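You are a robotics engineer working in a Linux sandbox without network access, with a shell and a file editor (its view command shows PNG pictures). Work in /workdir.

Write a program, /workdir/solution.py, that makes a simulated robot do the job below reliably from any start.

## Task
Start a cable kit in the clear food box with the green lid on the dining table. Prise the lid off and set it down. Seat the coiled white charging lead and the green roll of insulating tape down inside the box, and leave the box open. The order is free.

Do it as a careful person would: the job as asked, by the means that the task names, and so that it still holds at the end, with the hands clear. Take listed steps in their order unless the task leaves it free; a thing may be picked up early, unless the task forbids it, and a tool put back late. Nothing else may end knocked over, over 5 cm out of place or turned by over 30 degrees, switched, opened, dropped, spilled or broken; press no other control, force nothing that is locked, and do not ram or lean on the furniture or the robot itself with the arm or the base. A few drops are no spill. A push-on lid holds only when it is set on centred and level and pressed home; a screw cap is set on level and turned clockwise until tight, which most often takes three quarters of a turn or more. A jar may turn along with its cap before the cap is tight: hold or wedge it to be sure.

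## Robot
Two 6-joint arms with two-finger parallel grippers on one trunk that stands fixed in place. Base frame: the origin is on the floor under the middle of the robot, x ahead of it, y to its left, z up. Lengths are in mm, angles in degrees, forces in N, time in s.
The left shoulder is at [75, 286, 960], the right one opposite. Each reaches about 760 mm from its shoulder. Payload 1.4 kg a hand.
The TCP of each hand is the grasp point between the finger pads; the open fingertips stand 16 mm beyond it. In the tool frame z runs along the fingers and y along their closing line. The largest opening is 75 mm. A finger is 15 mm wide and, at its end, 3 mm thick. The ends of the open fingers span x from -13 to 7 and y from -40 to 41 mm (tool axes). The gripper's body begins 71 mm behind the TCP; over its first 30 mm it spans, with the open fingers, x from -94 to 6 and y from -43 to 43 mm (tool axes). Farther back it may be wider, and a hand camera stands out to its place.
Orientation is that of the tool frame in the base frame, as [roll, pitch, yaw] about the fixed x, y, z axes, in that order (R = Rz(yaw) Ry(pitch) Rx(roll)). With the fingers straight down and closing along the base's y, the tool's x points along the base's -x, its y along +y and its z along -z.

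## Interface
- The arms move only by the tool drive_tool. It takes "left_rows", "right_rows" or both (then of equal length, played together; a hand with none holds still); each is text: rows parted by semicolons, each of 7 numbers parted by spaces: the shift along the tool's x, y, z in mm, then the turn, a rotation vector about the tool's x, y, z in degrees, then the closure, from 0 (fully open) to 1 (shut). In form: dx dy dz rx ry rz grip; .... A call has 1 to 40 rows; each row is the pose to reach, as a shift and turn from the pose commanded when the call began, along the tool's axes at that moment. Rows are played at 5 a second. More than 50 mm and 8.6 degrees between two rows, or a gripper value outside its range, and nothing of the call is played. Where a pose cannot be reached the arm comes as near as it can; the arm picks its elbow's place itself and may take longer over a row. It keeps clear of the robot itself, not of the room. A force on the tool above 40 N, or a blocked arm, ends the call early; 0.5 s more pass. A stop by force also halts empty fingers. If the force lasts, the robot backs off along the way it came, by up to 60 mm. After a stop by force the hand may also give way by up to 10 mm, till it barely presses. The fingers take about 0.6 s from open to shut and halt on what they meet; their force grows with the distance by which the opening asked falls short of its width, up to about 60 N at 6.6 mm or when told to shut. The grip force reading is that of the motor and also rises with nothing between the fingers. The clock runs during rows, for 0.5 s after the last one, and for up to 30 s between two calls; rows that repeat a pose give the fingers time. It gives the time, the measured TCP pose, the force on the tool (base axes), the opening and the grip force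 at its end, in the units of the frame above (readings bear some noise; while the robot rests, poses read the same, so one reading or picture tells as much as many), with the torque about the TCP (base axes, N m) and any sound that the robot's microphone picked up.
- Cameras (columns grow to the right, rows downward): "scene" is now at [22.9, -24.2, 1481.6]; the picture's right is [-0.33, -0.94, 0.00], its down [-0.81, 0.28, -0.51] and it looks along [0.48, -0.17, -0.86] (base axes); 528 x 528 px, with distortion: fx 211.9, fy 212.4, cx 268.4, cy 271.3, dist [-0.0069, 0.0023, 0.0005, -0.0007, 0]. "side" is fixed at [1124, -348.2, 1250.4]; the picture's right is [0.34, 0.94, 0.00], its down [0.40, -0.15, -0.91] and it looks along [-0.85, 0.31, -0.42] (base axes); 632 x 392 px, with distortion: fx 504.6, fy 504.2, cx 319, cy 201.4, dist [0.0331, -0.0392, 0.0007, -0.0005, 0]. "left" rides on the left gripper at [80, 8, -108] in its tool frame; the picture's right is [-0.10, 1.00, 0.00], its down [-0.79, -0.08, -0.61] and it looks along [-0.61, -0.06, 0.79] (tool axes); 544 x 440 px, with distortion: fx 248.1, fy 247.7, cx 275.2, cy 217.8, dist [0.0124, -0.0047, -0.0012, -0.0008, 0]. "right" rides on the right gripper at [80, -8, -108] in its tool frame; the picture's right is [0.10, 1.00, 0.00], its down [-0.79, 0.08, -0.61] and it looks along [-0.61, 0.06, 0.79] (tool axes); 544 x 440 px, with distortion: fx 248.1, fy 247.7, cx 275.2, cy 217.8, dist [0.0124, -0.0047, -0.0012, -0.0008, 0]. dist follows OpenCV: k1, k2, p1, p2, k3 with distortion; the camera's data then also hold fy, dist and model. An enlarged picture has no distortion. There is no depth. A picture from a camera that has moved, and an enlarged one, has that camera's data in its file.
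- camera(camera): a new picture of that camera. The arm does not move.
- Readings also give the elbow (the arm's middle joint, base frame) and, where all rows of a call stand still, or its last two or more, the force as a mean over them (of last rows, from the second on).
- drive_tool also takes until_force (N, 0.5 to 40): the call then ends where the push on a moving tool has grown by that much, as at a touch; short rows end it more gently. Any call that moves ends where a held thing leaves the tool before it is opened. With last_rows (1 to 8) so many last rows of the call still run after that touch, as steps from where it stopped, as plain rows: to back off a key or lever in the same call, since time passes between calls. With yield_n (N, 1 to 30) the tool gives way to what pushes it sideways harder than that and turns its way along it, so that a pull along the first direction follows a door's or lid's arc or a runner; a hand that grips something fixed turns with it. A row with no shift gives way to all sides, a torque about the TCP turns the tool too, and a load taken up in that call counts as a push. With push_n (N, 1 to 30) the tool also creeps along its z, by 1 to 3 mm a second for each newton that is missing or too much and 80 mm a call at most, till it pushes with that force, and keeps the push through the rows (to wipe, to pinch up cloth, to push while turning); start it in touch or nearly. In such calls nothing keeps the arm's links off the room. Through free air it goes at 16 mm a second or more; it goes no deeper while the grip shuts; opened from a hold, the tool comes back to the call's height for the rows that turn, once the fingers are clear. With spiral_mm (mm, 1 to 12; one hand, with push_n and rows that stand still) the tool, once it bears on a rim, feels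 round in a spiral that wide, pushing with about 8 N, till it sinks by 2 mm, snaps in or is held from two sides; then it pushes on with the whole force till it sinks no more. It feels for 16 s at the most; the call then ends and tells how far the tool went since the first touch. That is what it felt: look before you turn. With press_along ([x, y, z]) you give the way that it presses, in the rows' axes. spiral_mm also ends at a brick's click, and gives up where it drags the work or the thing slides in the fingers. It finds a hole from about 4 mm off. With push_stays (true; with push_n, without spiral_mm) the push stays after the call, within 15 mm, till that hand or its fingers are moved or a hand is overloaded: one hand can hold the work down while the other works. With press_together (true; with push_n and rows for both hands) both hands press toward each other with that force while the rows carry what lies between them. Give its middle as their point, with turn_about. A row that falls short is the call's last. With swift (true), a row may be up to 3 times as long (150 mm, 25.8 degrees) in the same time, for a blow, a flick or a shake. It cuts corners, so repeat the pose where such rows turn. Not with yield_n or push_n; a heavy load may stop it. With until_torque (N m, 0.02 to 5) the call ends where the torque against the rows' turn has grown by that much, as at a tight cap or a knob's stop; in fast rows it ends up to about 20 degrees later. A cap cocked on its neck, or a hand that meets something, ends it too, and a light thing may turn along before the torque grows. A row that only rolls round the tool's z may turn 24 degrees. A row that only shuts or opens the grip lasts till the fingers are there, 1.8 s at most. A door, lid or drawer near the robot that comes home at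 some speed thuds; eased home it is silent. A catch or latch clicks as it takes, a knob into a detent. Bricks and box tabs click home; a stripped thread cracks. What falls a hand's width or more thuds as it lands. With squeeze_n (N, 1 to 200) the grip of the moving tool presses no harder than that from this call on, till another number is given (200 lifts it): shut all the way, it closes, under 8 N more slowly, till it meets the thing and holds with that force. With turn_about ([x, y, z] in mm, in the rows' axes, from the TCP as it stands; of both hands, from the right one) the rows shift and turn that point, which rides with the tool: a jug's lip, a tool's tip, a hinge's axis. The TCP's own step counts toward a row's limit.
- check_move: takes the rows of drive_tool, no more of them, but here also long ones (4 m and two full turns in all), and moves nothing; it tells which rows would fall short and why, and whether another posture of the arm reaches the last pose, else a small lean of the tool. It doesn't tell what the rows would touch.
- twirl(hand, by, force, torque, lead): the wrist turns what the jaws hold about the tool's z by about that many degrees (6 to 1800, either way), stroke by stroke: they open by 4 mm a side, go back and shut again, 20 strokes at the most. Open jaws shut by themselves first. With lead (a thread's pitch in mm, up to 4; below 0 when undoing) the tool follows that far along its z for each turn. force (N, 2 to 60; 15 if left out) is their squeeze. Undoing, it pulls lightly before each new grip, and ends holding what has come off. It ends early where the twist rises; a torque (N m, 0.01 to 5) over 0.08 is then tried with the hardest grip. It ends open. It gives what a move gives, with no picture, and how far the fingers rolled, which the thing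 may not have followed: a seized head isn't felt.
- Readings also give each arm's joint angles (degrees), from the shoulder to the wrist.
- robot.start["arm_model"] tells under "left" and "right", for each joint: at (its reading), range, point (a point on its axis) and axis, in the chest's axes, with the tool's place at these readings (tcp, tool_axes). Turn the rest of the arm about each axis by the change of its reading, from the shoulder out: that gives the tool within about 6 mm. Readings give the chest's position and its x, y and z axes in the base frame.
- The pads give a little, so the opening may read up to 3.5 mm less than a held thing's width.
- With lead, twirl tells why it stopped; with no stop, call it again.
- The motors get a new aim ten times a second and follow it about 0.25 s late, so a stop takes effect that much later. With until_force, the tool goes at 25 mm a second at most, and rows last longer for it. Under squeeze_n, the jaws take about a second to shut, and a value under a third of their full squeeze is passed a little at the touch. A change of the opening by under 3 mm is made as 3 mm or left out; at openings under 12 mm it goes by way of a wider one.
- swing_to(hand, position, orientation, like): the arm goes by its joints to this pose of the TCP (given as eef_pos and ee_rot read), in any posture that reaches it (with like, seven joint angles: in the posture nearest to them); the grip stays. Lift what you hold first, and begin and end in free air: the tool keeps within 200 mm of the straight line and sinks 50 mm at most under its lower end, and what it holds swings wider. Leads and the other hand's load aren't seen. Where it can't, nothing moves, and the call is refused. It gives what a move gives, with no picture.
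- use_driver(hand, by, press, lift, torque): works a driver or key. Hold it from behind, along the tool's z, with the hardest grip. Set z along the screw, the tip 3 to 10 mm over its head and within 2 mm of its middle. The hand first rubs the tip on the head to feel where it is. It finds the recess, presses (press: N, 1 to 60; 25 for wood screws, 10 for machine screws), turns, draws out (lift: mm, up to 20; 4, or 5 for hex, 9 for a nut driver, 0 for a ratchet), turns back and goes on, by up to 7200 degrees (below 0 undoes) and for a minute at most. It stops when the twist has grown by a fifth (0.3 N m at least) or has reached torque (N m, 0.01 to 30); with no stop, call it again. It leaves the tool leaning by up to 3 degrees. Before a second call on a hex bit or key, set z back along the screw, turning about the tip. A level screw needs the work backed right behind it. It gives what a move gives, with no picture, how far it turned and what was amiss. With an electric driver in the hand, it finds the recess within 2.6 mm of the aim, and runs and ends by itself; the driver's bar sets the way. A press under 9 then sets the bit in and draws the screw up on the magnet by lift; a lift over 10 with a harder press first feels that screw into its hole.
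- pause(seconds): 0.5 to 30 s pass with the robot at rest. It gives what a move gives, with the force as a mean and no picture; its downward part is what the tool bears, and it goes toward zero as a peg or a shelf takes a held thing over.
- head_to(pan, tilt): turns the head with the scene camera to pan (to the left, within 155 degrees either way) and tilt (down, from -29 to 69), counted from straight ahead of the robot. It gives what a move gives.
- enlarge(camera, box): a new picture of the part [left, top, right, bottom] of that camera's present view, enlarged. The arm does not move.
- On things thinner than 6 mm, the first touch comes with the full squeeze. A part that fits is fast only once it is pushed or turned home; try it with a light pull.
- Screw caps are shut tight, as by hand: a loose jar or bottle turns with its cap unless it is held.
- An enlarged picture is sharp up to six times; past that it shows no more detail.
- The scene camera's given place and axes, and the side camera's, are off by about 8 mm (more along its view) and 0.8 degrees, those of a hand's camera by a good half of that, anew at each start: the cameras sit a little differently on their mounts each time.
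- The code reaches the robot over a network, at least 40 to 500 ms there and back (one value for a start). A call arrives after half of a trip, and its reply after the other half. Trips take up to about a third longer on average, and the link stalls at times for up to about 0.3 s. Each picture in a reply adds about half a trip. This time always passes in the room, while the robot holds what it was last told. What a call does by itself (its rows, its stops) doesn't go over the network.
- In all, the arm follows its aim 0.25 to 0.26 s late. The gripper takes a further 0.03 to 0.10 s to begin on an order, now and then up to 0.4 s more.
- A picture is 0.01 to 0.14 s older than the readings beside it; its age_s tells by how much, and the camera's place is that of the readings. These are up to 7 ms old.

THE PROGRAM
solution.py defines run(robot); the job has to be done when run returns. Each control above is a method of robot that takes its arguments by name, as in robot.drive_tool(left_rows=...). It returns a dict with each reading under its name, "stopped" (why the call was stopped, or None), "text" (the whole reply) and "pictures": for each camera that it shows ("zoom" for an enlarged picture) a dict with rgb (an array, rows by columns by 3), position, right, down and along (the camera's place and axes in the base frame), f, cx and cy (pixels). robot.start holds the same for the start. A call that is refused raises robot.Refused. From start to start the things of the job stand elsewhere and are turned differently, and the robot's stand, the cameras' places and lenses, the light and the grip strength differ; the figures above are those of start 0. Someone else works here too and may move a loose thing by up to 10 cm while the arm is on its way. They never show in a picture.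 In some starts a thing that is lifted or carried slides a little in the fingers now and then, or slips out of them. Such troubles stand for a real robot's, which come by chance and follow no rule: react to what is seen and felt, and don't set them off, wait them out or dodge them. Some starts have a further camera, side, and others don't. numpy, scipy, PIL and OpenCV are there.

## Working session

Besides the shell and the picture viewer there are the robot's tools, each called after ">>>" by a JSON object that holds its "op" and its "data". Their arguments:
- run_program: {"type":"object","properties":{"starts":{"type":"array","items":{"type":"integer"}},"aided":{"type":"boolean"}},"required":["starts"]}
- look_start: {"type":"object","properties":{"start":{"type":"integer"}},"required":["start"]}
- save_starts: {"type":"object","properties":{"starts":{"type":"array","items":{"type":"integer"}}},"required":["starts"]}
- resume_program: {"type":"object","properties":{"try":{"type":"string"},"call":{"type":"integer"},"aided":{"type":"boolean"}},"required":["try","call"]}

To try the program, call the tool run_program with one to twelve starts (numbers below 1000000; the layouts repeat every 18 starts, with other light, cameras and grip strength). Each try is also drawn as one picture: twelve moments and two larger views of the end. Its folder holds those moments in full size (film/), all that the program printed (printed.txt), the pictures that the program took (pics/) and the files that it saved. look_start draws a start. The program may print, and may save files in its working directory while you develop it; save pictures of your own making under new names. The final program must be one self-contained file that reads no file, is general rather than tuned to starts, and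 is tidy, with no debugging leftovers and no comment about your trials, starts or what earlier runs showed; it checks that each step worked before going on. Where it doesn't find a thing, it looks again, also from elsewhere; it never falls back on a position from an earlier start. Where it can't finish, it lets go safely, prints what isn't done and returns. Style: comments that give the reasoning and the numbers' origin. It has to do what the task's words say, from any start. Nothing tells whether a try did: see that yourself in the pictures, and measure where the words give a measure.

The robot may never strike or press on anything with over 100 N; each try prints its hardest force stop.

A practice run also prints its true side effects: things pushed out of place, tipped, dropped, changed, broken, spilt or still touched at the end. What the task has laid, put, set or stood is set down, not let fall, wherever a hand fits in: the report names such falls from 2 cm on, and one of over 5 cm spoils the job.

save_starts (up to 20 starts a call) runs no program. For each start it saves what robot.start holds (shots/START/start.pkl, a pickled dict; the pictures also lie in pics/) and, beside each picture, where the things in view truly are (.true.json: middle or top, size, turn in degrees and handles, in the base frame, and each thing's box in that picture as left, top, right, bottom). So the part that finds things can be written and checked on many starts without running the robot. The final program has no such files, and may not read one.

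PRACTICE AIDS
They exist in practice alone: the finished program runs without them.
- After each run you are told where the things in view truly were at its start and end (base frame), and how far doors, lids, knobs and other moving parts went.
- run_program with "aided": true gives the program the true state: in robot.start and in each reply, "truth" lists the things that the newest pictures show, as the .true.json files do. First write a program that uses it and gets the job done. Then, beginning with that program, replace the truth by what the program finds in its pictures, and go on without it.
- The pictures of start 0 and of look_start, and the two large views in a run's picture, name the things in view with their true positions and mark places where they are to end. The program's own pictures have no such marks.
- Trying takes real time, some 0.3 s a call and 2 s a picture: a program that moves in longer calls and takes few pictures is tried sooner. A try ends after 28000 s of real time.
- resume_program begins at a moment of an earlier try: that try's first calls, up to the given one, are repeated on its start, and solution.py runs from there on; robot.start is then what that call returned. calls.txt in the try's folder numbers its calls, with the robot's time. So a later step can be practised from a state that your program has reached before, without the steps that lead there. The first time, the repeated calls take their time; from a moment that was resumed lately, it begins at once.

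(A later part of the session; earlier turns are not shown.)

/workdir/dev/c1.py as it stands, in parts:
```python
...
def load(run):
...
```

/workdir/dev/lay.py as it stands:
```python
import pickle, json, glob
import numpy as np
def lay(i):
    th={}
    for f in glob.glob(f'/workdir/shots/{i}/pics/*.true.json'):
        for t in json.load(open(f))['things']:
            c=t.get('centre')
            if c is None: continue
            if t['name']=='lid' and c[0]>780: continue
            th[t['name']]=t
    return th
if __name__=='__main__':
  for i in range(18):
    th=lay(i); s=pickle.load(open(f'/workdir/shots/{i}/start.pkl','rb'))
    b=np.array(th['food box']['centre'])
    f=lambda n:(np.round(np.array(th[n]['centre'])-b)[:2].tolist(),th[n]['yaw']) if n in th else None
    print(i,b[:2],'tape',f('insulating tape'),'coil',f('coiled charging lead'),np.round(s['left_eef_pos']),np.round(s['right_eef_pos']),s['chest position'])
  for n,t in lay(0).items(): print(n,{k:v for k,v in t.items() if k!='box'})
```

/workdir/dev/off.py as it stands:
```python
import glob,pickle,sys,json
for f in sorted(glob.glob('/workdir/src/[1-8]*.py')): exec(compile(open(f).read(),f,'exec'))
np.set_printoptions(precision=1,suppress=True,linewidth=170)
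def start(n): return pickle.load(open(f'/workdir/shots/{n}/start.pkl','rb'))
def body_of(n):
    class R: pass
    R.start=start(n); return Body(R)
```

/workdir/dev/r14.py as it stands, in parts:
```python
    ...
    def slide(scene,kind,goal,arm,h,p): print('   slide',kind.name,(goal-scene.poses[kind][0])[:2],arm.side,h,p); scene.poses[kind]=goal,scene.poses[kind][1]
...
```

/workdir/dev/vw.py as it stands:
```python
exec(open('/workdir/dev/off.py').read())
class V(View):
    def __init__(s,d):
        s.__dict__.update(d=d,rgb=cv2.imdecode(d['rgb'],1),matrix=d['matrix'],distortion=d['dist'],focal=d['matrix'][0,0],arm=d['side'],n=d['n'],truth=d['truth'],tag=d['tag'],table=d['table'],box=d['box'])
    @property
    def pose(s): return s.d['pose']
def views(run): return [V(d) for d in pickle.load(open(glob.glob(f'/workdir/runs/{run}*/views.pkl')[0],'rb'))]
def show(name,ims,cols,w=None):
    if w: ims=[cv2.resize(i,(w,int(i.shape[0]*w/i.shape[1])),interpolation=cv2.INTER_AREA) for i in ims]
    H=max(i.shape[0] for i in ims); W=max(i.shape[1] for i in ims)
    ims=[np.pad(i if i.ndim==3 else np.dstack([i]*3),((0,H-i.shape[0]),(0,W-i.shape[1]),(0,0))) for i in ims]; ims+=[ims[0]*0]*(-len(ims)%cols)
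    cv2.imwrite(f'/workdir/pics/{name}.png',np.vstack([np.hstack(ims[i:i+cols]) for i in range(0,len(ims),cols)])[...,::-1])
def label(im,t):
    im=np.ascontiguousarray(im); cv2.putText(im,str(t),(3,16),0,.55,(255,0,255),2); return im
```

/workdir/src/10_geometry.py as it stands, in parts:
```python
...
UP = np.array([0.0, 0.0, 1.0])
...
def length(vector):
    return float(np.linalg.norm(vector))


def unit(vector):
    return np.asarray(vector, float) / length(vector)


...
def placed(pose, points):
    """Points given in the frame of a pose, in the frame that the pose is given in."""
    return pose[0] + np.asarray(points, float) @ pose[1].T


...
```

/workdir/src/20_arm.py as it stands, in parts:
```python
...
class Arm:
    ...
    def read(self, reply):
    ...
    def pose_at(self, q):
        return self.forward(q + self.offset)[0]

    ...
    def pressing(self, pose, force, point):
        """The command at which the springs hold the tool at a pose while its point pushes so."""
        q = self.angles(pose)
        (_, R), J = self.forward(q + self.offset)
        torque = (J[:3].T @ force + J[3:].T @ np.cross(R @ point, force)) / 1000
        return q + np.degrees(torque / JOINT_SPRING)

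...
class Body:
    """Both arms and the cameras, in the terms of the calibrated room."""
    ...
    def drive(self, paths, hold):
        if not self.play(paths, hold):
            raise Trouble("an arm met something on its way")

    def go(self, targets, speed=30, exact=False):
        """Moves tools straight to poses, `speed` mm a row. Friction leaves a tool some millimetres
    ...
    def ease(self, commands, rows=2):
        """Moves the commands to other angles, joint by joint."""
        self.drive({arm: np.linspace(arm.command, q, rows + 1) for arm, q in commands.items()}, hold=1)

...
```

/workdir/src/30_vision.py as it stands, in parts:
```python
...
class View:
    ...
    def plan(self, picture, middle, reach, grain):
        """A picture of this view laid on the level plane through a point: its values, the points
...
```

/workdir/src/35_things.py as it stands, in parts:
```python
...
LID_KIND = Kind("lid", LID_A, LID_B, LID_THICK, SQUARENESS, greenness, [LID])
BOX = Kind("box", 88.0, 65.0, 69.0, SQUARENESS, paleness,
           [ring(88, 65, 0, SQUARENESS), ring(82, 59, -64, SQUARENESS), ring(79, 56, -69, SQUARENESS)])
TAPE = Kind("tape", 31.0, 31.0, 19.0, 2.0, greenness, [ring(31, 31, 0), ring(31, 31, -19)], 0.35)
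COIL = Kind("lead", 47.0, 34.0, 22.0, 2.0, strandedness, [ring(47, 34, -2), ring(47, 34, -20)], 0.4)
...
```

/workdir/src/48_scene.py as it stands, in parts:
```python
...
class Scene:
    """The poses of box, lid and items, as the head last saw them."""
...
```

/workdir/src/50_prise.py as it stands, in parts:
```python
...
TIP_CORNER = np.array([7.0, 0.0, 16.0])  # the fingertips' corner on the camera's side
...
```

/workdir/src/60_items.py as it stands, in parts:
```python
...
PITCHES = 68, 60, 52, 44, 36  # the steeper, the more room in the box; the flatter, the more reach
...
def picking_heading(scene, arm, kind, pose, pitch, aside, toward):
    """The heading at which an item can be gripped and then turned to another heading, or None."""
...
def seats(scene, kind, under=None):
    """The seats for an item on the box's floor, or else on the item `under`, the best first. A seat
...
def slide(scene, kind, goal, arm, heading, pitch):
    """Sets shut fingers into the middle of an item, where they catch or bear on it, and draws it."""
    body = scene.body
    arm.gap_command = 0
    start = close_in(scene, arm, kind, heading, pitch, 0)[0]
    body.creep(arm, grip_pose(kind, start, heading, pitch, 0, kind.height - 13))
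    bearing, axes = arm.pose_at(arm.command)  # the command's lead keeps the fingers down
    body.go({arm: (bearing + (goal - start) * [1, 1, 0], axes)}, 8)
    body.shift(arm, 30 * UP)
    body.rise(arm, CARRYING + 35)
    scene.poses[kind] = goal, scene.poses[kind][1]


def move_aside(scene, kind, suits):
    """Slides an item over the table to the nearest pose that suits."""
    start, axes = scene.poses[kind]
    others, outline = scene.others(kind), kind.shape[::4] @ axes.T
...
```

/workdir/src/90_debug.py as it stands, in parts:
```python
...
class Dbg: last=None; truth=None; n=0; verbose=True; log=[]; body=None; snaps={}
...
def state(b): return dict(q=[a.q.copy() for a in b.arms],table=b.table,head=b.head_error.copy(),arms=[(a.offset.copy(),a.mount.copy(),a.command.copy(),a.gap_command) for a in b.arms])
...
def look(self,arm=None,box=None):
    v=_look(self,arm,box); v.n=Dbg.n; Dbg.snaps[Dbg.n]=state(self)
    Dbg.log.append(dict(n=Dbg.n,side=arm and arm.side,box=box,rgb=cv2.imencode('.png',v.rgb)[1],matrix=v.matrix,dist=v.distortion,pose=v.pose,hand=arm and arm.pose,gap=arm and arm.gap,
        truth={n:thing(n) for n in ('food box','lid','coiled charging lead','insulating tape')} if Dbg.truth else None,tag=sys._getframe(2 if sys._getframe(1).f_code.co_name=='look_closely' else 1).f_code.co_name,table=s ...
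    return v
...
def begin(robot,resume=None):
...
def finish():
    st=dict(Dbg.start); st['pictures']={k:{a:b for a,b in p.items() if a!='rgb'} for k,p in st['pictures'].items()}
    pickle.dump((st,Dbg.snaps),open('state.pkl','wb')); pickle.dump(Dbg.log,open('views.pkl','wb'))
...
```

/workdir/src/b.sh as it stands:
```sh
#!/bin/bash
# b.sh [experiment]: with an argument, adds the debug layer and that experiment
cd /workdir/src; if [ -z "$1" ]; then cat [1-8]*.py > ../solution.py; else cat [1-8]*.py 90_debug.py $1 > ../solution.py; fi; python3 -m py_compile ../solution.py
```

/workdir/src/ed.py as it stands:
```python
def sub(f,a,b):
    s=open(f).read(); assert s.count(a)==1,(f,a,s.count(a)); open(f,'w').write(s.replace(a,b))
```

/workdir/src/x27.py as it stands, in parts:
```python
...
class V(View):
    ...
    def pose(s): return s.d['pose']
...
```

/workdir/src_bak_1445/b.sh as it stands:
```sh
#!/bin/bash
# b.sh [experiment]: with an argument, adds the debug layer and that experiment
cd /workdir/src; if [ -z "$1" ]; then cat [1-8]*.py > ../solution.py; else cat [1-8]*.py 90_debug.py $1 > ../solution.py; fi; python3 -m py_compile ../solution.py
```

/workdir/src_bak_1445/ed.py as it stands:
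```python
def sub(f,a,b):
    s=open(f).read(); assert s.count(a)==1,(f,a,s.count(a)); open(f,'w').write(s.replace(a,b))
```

```bash
cd /workdir/dev; head -24 ../runs/067_start53/printed.txt; python3 s6.py 067_start41 76 118; cp ../pics/t.png ../pics/t2.png; cat s6.py
```

```text
box [530, 0, 795] y0 t0 | lid [530, 0, 828] y0 t0 | coil [699, -151, 771] y129 t0 | tape [523, 185, 769] y-114 t0
adjust 13 [533.3   8.2 836.9] 1.0 worst 2.03 [-1.7  0.2  0.2  1.7 -0.7  2.3] [-0.6  0.2  0.  -0.6 -2.8 -1.1] [-2.2  0.9  6.7  0.2 -0.5 -0.6] [-4.5 -1.7  6.7] [-7.5 -3.3  4.7] 1.1s
[34] SEEN lid [533   8 837] 1 box [533   8 833] 1 lead [ 706 -141  786] 38 tape [524 193 783] 0
>> [34] prise  ([533.   8. 837.] ) left (51 19)
[65] l [476.4  84.7 819.7] F[ 1 -1 -2] g24 ; r [511.8 -78.8 819.3] F[ 0 -1 -1] g66  pop box [535, -5, 795] y3 t0 | lid [537, -4, 832] y4 t2
<< [67] prise 1 
[73] SEEN lid [542   7 837] 7 box [542   7 833] 7 lead [ 706 -140  786] 41 tape [524 193 783] 0
>> [73] take_lid_off 
<< [104] take_lid_off  
[111] SEEN lid [722 125 773] 25 box [538   2 833] 6 lead [ 706 -140  786] 37 tape [524 193 783] -0
>> [111] slide  lead [ 671. -140.  786.] right 15 44
<< [132] slide  
[139] SEEN lid [722 125 773] 25 box [538   2 833] 6 lead [ 707 -140  786] 39 tape [524 193 783] -0
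>> [139] slide  lead [ 672. -140.  786.] right 15 44
<< [160] slide  
[167] SEEN lid [723 125 773] 25 box [538   2 833] 6 lead [ 706 -141  786] 41 tape [524 193 783] -0
>> [167] slide  lead [ 671. -141.  786.] right 15 44
<< [186] slide  
[193] SEEN lid [722 125 773] 25 box [538   2 833] 6 lead [ 705 -140  786] 39 tape [524 193 783] -0
>> [193] slide  lead [ 670. -140.  786.] right 15 44
<< [214] slide  
[221] SEEN lid [722 125 773] 25 box [538   2 833] 6 lead [ 704 -141  786] 42 tape [524 193 783] -0
>> [221] slide  lead [ 669. -141.  786.] right 15 44
<< [241] slide  
76 views_for None  None food [532.0, 49.0, 795.0] y4.0 t0 lid [532.0, 49.0, 829.0] y3.0 t0
78 lid_from_hand right [541.6 -75.7 894.4] 26.0 food [532.0, 49.0, 795.0] y4.0 t0 lid [532.0, 49.0, 829.0] y3.0 t0
82 lid_from_hand right [536.5 -57.1 853.1] 26.0 food [532.0, 49.0, 795.0] y4.0 t0 lid [532.0, 49.0, 829.0] y3.0 t0
86 lid_from_hand right [533.9 -42.  828.1] 26.0 food [532.0, 49.0, 795.0] y4.0 t0 lid [532.0, 49.0, 829.0] y3.0 t0
92 held_lid right [533.8 -29.8 873.4] 8.4 food [528.0, 54.0, 795.0] y4.0 t0 lid [531.0, 55.0, 872.0] y3.0 t2
93 box_stays None  None food [528.0, 54.0, 795.0] y4.0 t0 lid [531.0, 55.0, 872.0] y3.0 t2
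96 held_lid right [ 674.4 -135.8  818.9] 8.4 food [528.0, 54.0, 795.0] y4.0 t0 lid [718.0, -57.0, 806.0] y-29.0 t11
112 survey None  None food [528.0, 54.0, 795.0] y4.0 t0 lid [718.0, -58.0, 772.0] y-29.0 t4
113 find_lid None  None food [528.0, 54.0, 795.0] y4.0 t0 lid [718.0, -58.0, 772.0] y-29.0 t4
114 views_for None  None food [528.0, 54.0, 795.0] y4.0 t0 lid [718.0, -58.0, 772.0] y-29.0 t4
115 views_for None  None food [528.0, 54.0, 795.0] y4.0 t0 lid [718.0, -58.0, 772.0] y-29.0 t4
117 lid_from_hand right [ 604.5 -163.6  893.6] 26.4 food [528.0, 54.0, 795.0] y4.0 t0 lid [718.0, -58.0, 772.0] y-29.0 t4
exec(open('/workdir/dev/r11.py').read().split("if __name__")[0])
r=sys.argv[1]; a,b=int(sys.argv[2]),int(sys.argv[3]); ims=[]
for v in views(r):
    if a<=v.n<=b:
        t=v.truth
        print(v.n,v.tag,v.arm,v.d['hand'][0] if v.arm else '',v.d['gap'],*[f"{k[:4]} {t[k]['centre']} y{t[k]['yaw']} t{t[k]['tilt']}" for k in ('food box','lid')] if t else '')
        ims.append(label(v.rgb.copy(),v.n))
show('t',ims,4,480)
```

View /workdir/pics/t2.png

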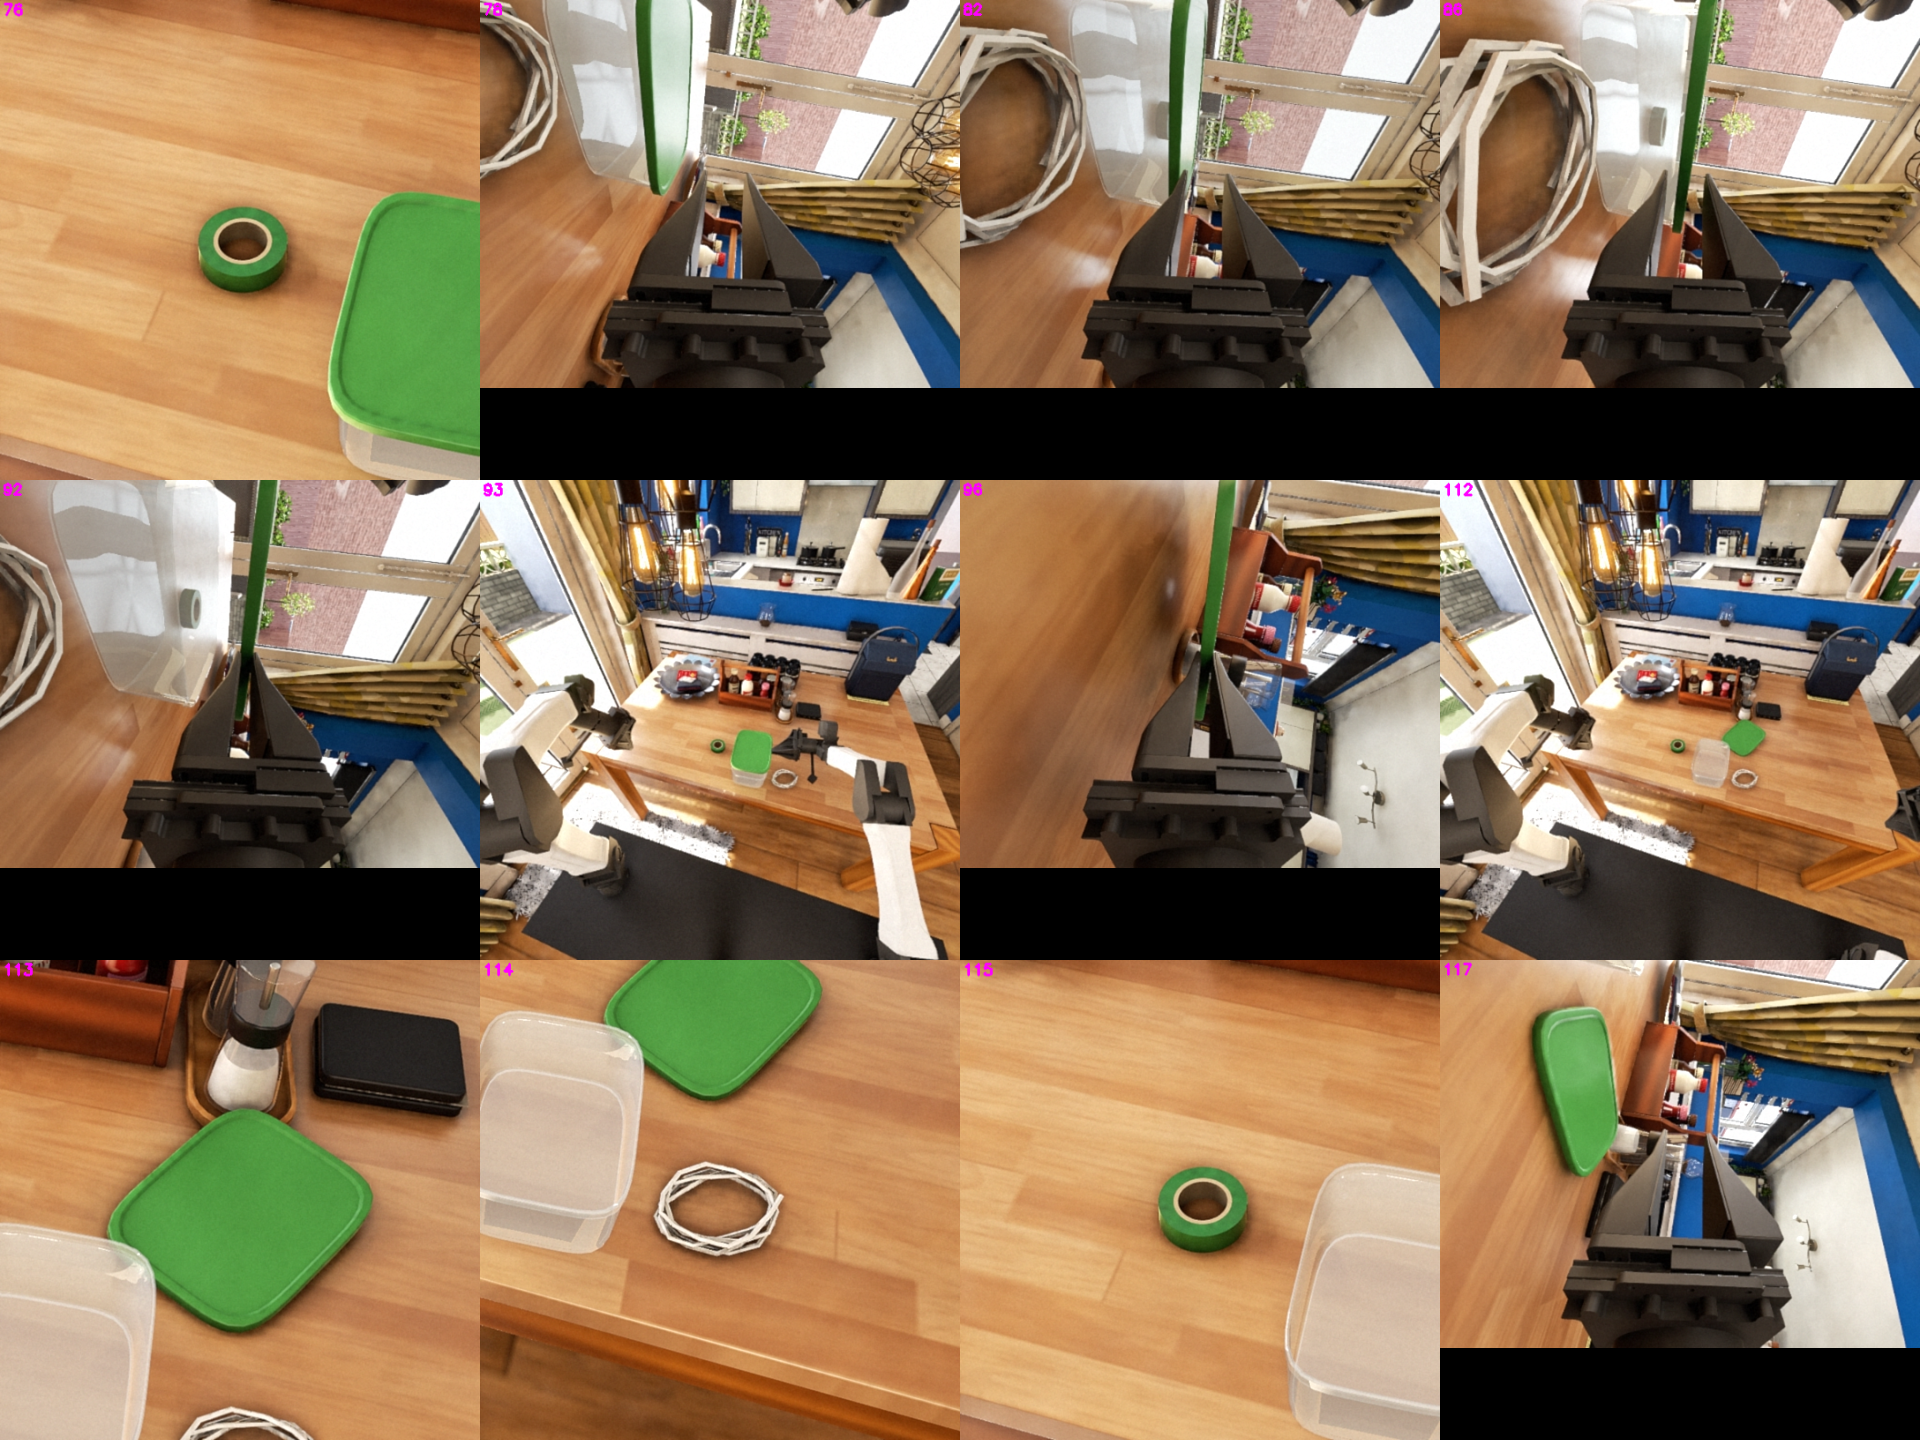

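```bash
cd /workdir/src; cat > x30.py <<'E'
RES=('067_start53',111)
def run(robot):
    body=begin(robot,RES); Dbg.verbose=True
    st=pickle.load(open(f'/workdir/runs/{RES[0]}/scenes.pkl','rb'))[0][RES[1]]
    sc=Scene(body,st['poses']['lid']); sc.poses={k:st['poses'][k.name] for k in (LID_KIND,BOX,COIL,TAPE)}; sc.sealed=sc.covered=False; sc.nearest=st['nearest']
    _c=Body.call
    def c(self,name,**a):
        r=_c(self,name,**a)
        if name=='drive_tool' and body.right.pose[0][2]<800:
            print('     cmd',body.right.pose_at(body.right.command)[0],'q',body.right.q); body.look(body.right)
        return r
    Body.call=c
    try:
        slide(sc,COIL,np.array([671,-140,786.]),body.right,15,44)
    finally: finish()
E
./b.sh x30.py; cd ../dev; cat r14.py; python3 - <<'E'
exec(open('/workdir/dev/r11.py').read().split("if __name__")[0])
run='067_start53'
st0,snaps=pickle.load(open(f'/workdir/runs/{run}/state.pkl','rb'))
class R: start=st0
body=Body(R); s=snaps[111]; body.table=s['table']
for a,(o,m,c,g) in zip(body.arms,s['arms']): a.offset,a.mount,a.command,a.gap_command=o,m,c,g
st=pickle.load(open(f'/workdir/runs/{run}/scenes.pkl','rb'))[0][111]
sc=Scene(body,st['poses']['lid']); sc.poses={k:st['poses'][k.name] for k in (LID_KIND,BOX,COIL,TAPE)}; sc.sealed=sc.covered=False
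ws=seats(sc,COIL)
for w in ws: print('%.1f'%w.worth,w.arm.side,w.heading,w.pitch,end=' | ')
print()
for arm in body.arms:
  for p in PITCHES: print(arm.side,p,picking_heading(sc,arm,COIL,sc.poses[COIL],p,0,30))
E
```

```text
exec(open('/workdir/dev/off.py').read())
import time
from lay import lay
for n in map(int,sys.argv[1:]):
    b=body_of(n); L=lay(n); c=L['food box']['centre']
    s=Scene(b,lying(c[0],c[1],833,0)); s.covered=False; s.whole=View(b,start(n)['pictures']['scene'],None); s.bare=lambda p:p[:,0].min()>s.nearest
    s.poses={BOX:lying(c[0],c[1],829,3),COIL:lying(*L['coiled charging lead']['centre'][:2],782,L['coiled charging lead']['yaw']+84),TAPE:lying(*L['insulating tape']['centre'][:2],779,0)}
    def slide(scene,kind,goal,arm,h,p): print('   slide',kind.name,(goal-scene.poses[kind][0])[:2],arm.side,h,p); scene.poses[kind]=goal,scene.poses[kind][1]
    def pack(scene,kind,way,h,p):
        B=scene.poses[BOX]; g=COIL.room(scene.poses[COIL],way.place+TAPE.shape) if kind is TAPE else 0
        print('   pack',kind.name,'%.1f'%way[0],way[1].side,within(B,way.entry)[:2],within(B,way.place)[:2],way[4:],'pick',round(h),p,'gap %.0f'%g); scene.poses[kind]=lying(*way.place,way.heading)
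    tries=collections.Counter(); print(n,c)
    for i in range(6):
        k=next((k for k in ITEMS if not s.holds(k)),None)
        if not k: break
        t=time.time()
        try: work_on_item(s,k,tries)
        except Trouble as e: print('  ',e); break
        if time.time()-t>4: print('   %.0fs'%(time.time()-t))
34.8 left -45 68 | 33.6 left -60 60 | 31.0 left -75 52 | 30.2 left -90 52 | 29.1 right 60 60 | 29.0 right 0 60 | 28.9 left 0 60 | 28.7 right 75 52 | 28.2 left -45 60 | 27.9 left -30 60 | 27.7 right 45 60 | 27.3 right 15 60 | 27.1 left -60 52 | 26.8 left 15 60 | 25.4 right 90 44 | 24.2 right 30 60 | 24.0 left -15 60 | 22.8 left -90 44 | 22.6 left -75 44 | 16.1 right 90 36 | 14.9 left -90 36 | 
left 68 None
left 60 None
left 52 None
left 44 None
left 36 None
right 68 None
right 60 None
right 52 None
right 44 37.355945648712776
right 36 37.355945648712776
```

>>> {"op": "resume_program", "data": {"try": "067_start53", "call": 111, "aided": true}}

```text
start 53: the program ran to its end; ended at 198 s after 24 calls; force stops 0; side effects: none; picture: runs/068_start53/film.png
truly, at the start (base frame, mm): food box middle [530.0, 0.0, 795.0], turned 0.0 degrees; coiled charging lead middle [699.0, -151.0, 771.0], turned 129.0 degrees; food box top [530.0, 0.0, 764.0], turned 0.0 degrees; insulating tape middle [523.0, 185.0, 769.0], turned -114.0 degrees; lid middle [530.0, 0.0, 828.0], turned 0.0 degrees
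truly, at the end (base frame, mm): food box middle [536.0, -7.0, 795.0], turned 5.0 degrees; coiled charging lead middle [698.0, -151.0, 771.0], turned 129.0 degrees; food box top [536.0, -7.0, 764.0], turned 5.0 degrees; insulating tape middle [523.0, 185.0, 769.0], turned -114.0 degrees; salt mill top middle [853.0, -94.0, 881.0], turned to 0.0 degrees (shut 0.0, open 360.0); salt mill middle [853.0, -94.0, 810.0], turned -90.0 degrees; mill tray middle [898.0, -88.0, 767.0], turned -82.0 degrees; wallet flap middle [922.0, -205.0, 780.0], turned to -0.0 degrees (shut 0.0, open 175.0); pepper mill top middle [942.0, -82.0, 881.0], turned to 0.0 degrees (shut 0.0, open 360.0); wallet middle [922.0, -205.0, 766.0], turned -86.0 degrees; lid middle [903.0, 18.0, 886.0], turned -30.0 degrees; pepper mill middle [942.0, -82.0, 810.0], turned -90.0 degrees; lid middle [720.0, 114.0, 765.0], turned 24.0 degrees; chilli sauce bottle middle [902.0, 18.0, 829.0], turned -30.0 degrees; lid middle [958.0, 36.0, 911.0], turned -50.0 degrees; vinegar bottle middle [958.0, 36.0, 842.0], turned -50.0 degrees
truly, parts that move: salt mill top turns from 0 (shut) to 360 (open) degrees: 0 at the start, 0 to 0 on the way, 0 at the end; pepper mill top turns from 0 (shut) to 360 (open) degrees: 0 at the start, 0 to 0 on the way, 0 at the end; wallet flap turns from 0 (shut) to 175 (open) degrees: -0 at the start, -0 to -0 on the way, -0 at the end
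box [536, -7, 795] y5 t0 | coil [699, -151, 771] y129 t0 | tape [523, 185, 769] y-114 t0
[112] r [ 701.7 -143.5  899.2] F[2 0 1] g0   lid [720, 114, 765] y24 t0
[113] r [ 699.5 -141.3  855.3] F[-13  -3   0] g0   
[115] r [ 692.3 -144.3  806. ] F[14  3 -2] g0   
[116] r [ 692.5 -145.1  808.6] F[ 6  2 -2] g0   
[118] r [ 705.4 -143.6  830.6] F[-8 -2  2] g0   
[119] r [ 701.6 -145.4  817.5] F[3 1 1] g0   
[121] r [ 701.5 -146.4  799.7] F[1 0 1] g0   
     cmd [ 700.1 -147.3  810.2] q [13.9 70.1 45.3 18.4 91.7 -0.2]
[123] r [ 703.2 -145.8  799.2] F[-6 -1  2] g0   
     cmd [ 698.6 -148.3  786.7] q [13.9 70.4 45.1 17.9 91.8 -0.2]
[125] r [ 704.1 -145.5  798.9] F[-8 -2  2] g0   
     cmd [ 697.6 -148.3  782.3] q [13.8 71.  44.  18.5 91.3 -0.1]
[127] r [ 706.1 -145.1  798.7] F[3 0 3] g0   
     cmd [ 695.2 -148.8  778.3] q [13.8 71.  44.4 17.4 91.3 -0.1]
[129] r [ 676.8 -141.8  798.7] F[9 2 2] g0   
     cmd [ 692.1 -149.5  774.6] q [14.7 61.4 64.1  6.4 91.5  0.6]
[131] r [ 667.  -144.3  800.8] F[ 1 -1 -2] g0   coil [698, -151, 771] y129 t0
[132] r [ 669.9 -142.8  812.5] F[ 4  0 -1] g0   
[133] r [ 670.7 -142.7  816.5] F[ 0  0 -2] g0   
[134] r [ 675.6 -142.2  823.2] F[ 3  1 -2] g0   
[135] r [ 676.  -143.8  879. ] F[-1 -1 -2] g0
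```

```bash
cd /workdir/src; python3 - <<'E'
from ed import sub
sub('60_items.py','''    bearing, axes = arm.pose_at(arm.command)  # the command's lead keeps the fingers down
    body.go({arm: (bearing + (goal - start) * [1, 1, 0], axes)}, 8)
    body.shift(arm, 30 * UP)
''','''    bearing, axes = arm.pose
    shift = (goal - start) * [1, 1, 0]
    push = 0 * UP if kind is TAPE else 2 * unit(shift) - 6 * UP  # well over the joints' friction
    way = [arm.pressing((bearing + part * shift, axes), push, TIP_CORNER)
           for part in np.linspace(0, 1, int(length(shift) / 8) + 2)]
    body.ease({arm: way[0]}, rows=4)
    body.drive({arm: way}, hold=1)
    body.ease({arm: arm.q})
    body.shift(arm, 30 * UP)
''')
E
./b.sh x30.py
```

```text
(no output)
```

>>> {"op": "resume_program", "data": {"try": "067_start53", "call": 111, "aided": true}}

```text
start 53: the program ran to its end; ended at 204 s after 29 calls; force stops 0; side effects: none; picture: runs/069_start53/film.png
truly, at the start (base frame, mm): food box middle [530.0, 0.0, 795.0], turned 0.0 degrees; coiled charging lead middle [699.0, -151.0, 771.0], turned 129.0 degrees; food box top [530.0, 0.0, 764.0], turned 0.0 degrees; insulating tape middle [523.0, 185.0, 769.0], turned -114.0 degrees; lid middle [530.0, 0.0, 828.0], turned 0.0 degrees
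truly, at the end (base frame, mm): food box middle [536.0, -7.0, 795.0], turned 5.0 degrees; coiled charging lead middle [689.0, -151.0, 771.0], turned 129.0 degrees; food box top [536.0, -7.0, 764.0], turned 5.0 degrees; insulating tape middle [523.0, 185.0, 769.0], turned -114.0 degrees; salt mill top middle [853.0, -94.0, 881.0], turned to 0.0 degrees (shut 0.0, open 360.0); salt mill middle [853.0, -94.0, 810.0], turned -90.0 degrees; mill tray middle [898.0, -88.0, 767.0], turned -82.0 degrees; wallet flap middle [922.0, -205.0, 780.0], turned to -0.0 degrees (shut 0.0, open 175.0); wallet middle [922.0, -205.0, 766.0], turned -86.0 degrees; pepper mill top middle [942.0, -82.0, 881.0], turned to 0.0 degrees (shut 0.0, open 360.0); lid middle [720.0, 114.0, 765.0], turned 24.0 degrees; lid middle [903.0, 18.0, 886.0], turned -30.0 degrees; pepper mill middle [942.0, -82.0, 810.0], turned -90.0 degrees; chilli sauce bottle middle [902.0, 18.0, 829.0], turned -30.0 degrees; mayonnaise bottle middle [902.0, 103.0, 847.0], turned -40.0 degrees; lid middle [958.0, 36.0, 911.0], turned -50.0 degrees
truly, parts that move: salt mill top turns from 0 (shut) to 360 (open) degrees: 0 at the start, 0 to 0 on the way, 0 at the end; pepper mill top turns from 0 (shut) to 360 (open) degrees: 0 at the start, 0 to 0 on the way, 0 at the end; wallet flap turns from 0 (shut) to 175 (open) degrees: -0 at the start, -0 to -0 on the way, -0 at the end
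box [536, -7, 795] y5 t0 | coil [699, -151, 771] y129 t0 | tape [523, 185, 769] y-114 t0
[112] r [ 701.6 -144.   903.6] F[-9 -3 -1] g0   lid [720, 114, 765] y24 t0
[113] r [ 700.7 -141.5  856.5] F[-8 -2  1] g0   
[115] r [ 689.7 -144.4  801.2] F[ 9  2 -2] g0   
[116] r [ 690.1 -144.9  804.9] F[ 3  1 -2] g0   
[117] r [ 694.2 -145.6  816.9] F[8 2 0] g0   
[119] r [ 704.2 -144.   829. ] F[-8 -2  1] g0   
[120] r [ 701.9 -144.4  818. ] F[ 0 -1  0] g0   
[121] r [ 701.9 -145.7  816.7] F[0 0 2] g0   
[123] r [ 701.7 -145.7  799.7] F[0 0 1] g0   
     cmd [ 700.5 -148.   806.8] q [13.8 70.5 44.4 19.1 91.4 -0.1]
[125] r [ 704.1 -145.6  799.3] F[0 0 2] g0   
     cmd [ 700.  -148.4  789.3] q [13.8 70.6 44.9 17.7 91.4 -0.1]
[127] r [ 705.5 -145.5  798.7] F[-7 -1  3] g0   
     cmd [ 698.8 -148.9  784.7] q [13.8 70.6 45.3 16.8 91.4 -0.1]
[129] r [ 703.7 -145.8  798.7] F[-6 -1  2] g0   
     cmd [ 695.7 -149.5  780.5] q [13.8 70.8 44.4 18.3 91.3 -0.2]
[131] r [ 699.8 -141.8  797. ] F[5 2 7] g0   
     cmd [ 691.4 -150.2  776.9] q [14.  70.6 44.7 18.9 90.8 -0.1]
[133] r [ 666.4 -139.9  797. ] F[5 0 7] g0   coil [690, -151, 771] y129 t0
     cmd [ 655.9 -150.8  736.8] q [15.  60.5 64.8  8.8 91.1  0.5]
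[135] r [ 669.  -141.7  799.3] F[-2  0  1] g0   
     cmd [ 620.8 -147.1  740.4] q [14.8 60.5 64.6  8.6 91.2  0.5]
[137] r [ 663.1 -142.3  812.7] F[-1 -1 -1] g0   coil [689, -151, 771] y129 t0
[138] r [ 665.2 -141.7  820.5] F[ 0  0 -2] g0   
[139] r [ 668.1 -141.3  827.5] F[ 4  0 -2] g0   
[140] r [ 665.3 -143.5  877.5] F[ 0  1 -2] g0
```

```bash
cd /workdir/dev; python3 - <<'E'
exec(open('/workdir/dev/r11.py').read().split("if __name__")[0])
ims=[label(v.rgb[40:330,100:460].copy(),v.n) for v in views('069_start53') if v.arm][2:]
show('t2',ims,4,450)
for run in ('064_start47','064_start48','067_start52'):
    st0,snaps=pickle.load(open(f'/workdir/runs/{run}/state.pkl','rb'))
    class R: start=st0
    body=Body(R); a=body.right
    lo,hi={'064_start47':(96,106),'064_start48':(40,52),'067_start52':(122,136)}[run]
    for n in range(lo,hi):
        s=snaps[n]; a.offset=s['arms'][1][0]; p=a.pose_at(s['q'][1])
        print(run,n,p[0],'tip z over table %.0f'%(placed(p,TIP_CORNER)[2]-s['table']))
E
```

```text
064_start47 96 [ 448.6 -208.9  816.2] tip z over table 35
064_start47 97 [ 448.6 -208.9  816.2] tip z over table 35
064_start47 98 [ 449.2 -209.3  806.5] tip z over table 25
064_start47 99 [ 449.2 -209.3  806.5] tip z over table 25
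064_start47 100 [ 454.2 -207.8  797.2] tip z over table 16
064_start47 101 [ 457.4 -207.3  796.5] tip z over table 15
064_start47 102 [ 532.  -249.4  796.1] tip z over table 15
064_start47 103 [ 524.1 -255.2  811.3] tip z over table 30
064_start47 104 [ 528.6 -254.2  818.4] tip z over table 37
064_start47 105 [ 529.8 -252.1  823.1] tip z over table 42
064_start48 40 [ 445.2 -236.1  816.5] tip z over table 39
064_start48 41 [ 445.6 -235.4  808.7] tip z over table 31
064_start48 42 [ 445.6 -235.4  808.7] tip z over table 31
064_start48 43 [ 449.7 -235.3  795.5] tip z over table 18
064_start48 44 [ 449.6 -234.4  795.2] tip z over table 17
064_start48 45 [ 449.6 -234.3  794.9] tip z over table 17
064_start48 46 [ 449.8 -234.3  794.7] tip z over table 17
064_start48 47 [ 526.2 -316.7  795.3] tip z over table 17
064_start48 48 [ 514.2 -320.7  808. ] tip z over table 30
064_start48 49 [ 517.5 -320.6  814.2] tip z over table 36
064_start48 50 [ 521.6 -319.9  820.9] tip z over table 43
064_start48 51 [ 526.  -319.2  824.9] tip z over table 47
067_start52 122 [ 656.1 -344.2  810.1] tip z over table 32
067_start52 123 [ 654.4 -346.8  803.2] tip z over table 25
067_start52 124 [ 659.5 -347.8  813.8] tip z over table 36
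067_start52 125 [ 658.4 -349.8  809.4] tip z over table 31
067_start52 126 [ 658.4 -349.8  809.4] tip z over table 31
067_start52 127 [ 659.1 -349.5  797.3] tip z over table 19
067_start52 128 [ 659.3 -349.6  796.8] tip z over table 19
067_start52 129 [ 660.  -349.1  796.8] tip z over table 19
067_start52 130 [ 660.  -348.9  796.3] tip z over table 18
067_start52 131 [ 641.  -345.8  796. ] tip z over table 18
067_start52 132 [ 628.7 -344.6  800.3] tip z over table 22
067_start52 133 [ 632.3 -345.1  808. ] tip z over table 30
067_start52 134 [ 635.2 -345.4  815.1] tip z over table 37
067_start52 135 [ 639.3 -345.7  823.1] tip z over table 45
```

View /workdir/pics/t2.png

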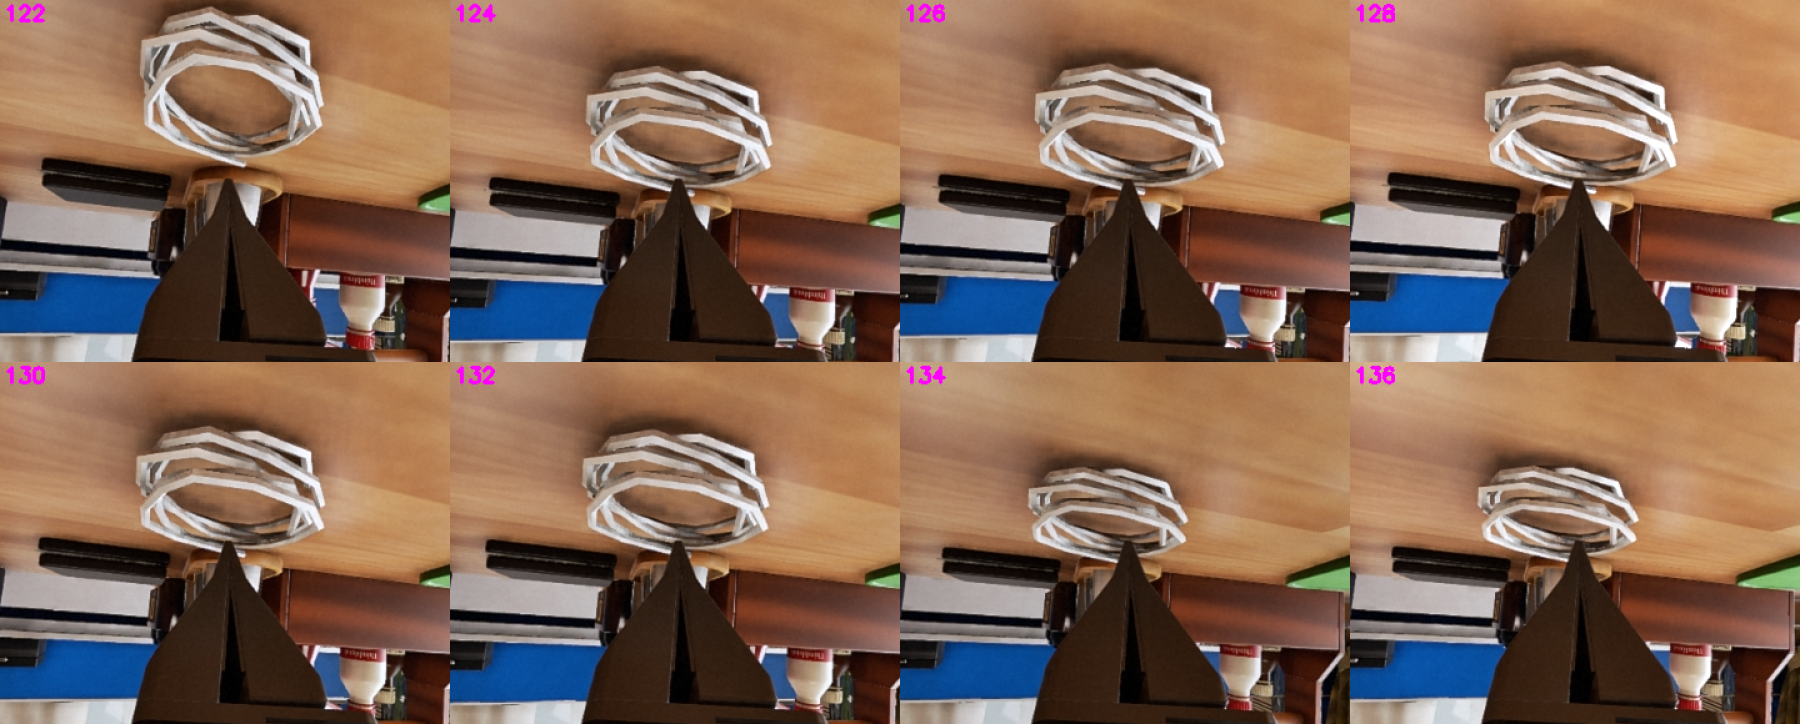

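```bash
cd /workdir/dev; cat > w1.py <<'E'
exec(open('/workdir/dev/r11.py').read().split("if __name__")[0])
import os
ims=[]
for run in sys.argv[1:]:
    v=[v for v in views(run) if v.tag=='survey'][0]
    col,pts,shown=v.plan(v.rgb,np.array([600,0,v.table]),400,4.)
    r,g,b=col.astype(float).transpose(2,0,1)
    near=np.linalg.norm(pts[...,:2]-[560,0],axis=2)<250
    wood=(r>0.6*np.median(r[near]))&(g>0.5*r)&(g<1.03*r)&((b<0.85*r)|(r>235))
    im=col.copy(); im[~wood]=(im[~wood]*.4+np.array([0,0,150])).astype(np.uint8)
    ims+=[np.ascontiguousarray(x.transpose(1,0,2)[::-1,::-1]) for x in (col,im)]
show('t',[cv2.resize(i,None,fx=1.55,fy=1.55) for i in ims],6)
E
python3 w1.py 067_start41 067_start49 067_start50 067_start51 067_start52 067_start53 064_start43 064_start45 064_start47 061_start17 061_start38 061_start40
```

```text
(no output)
```

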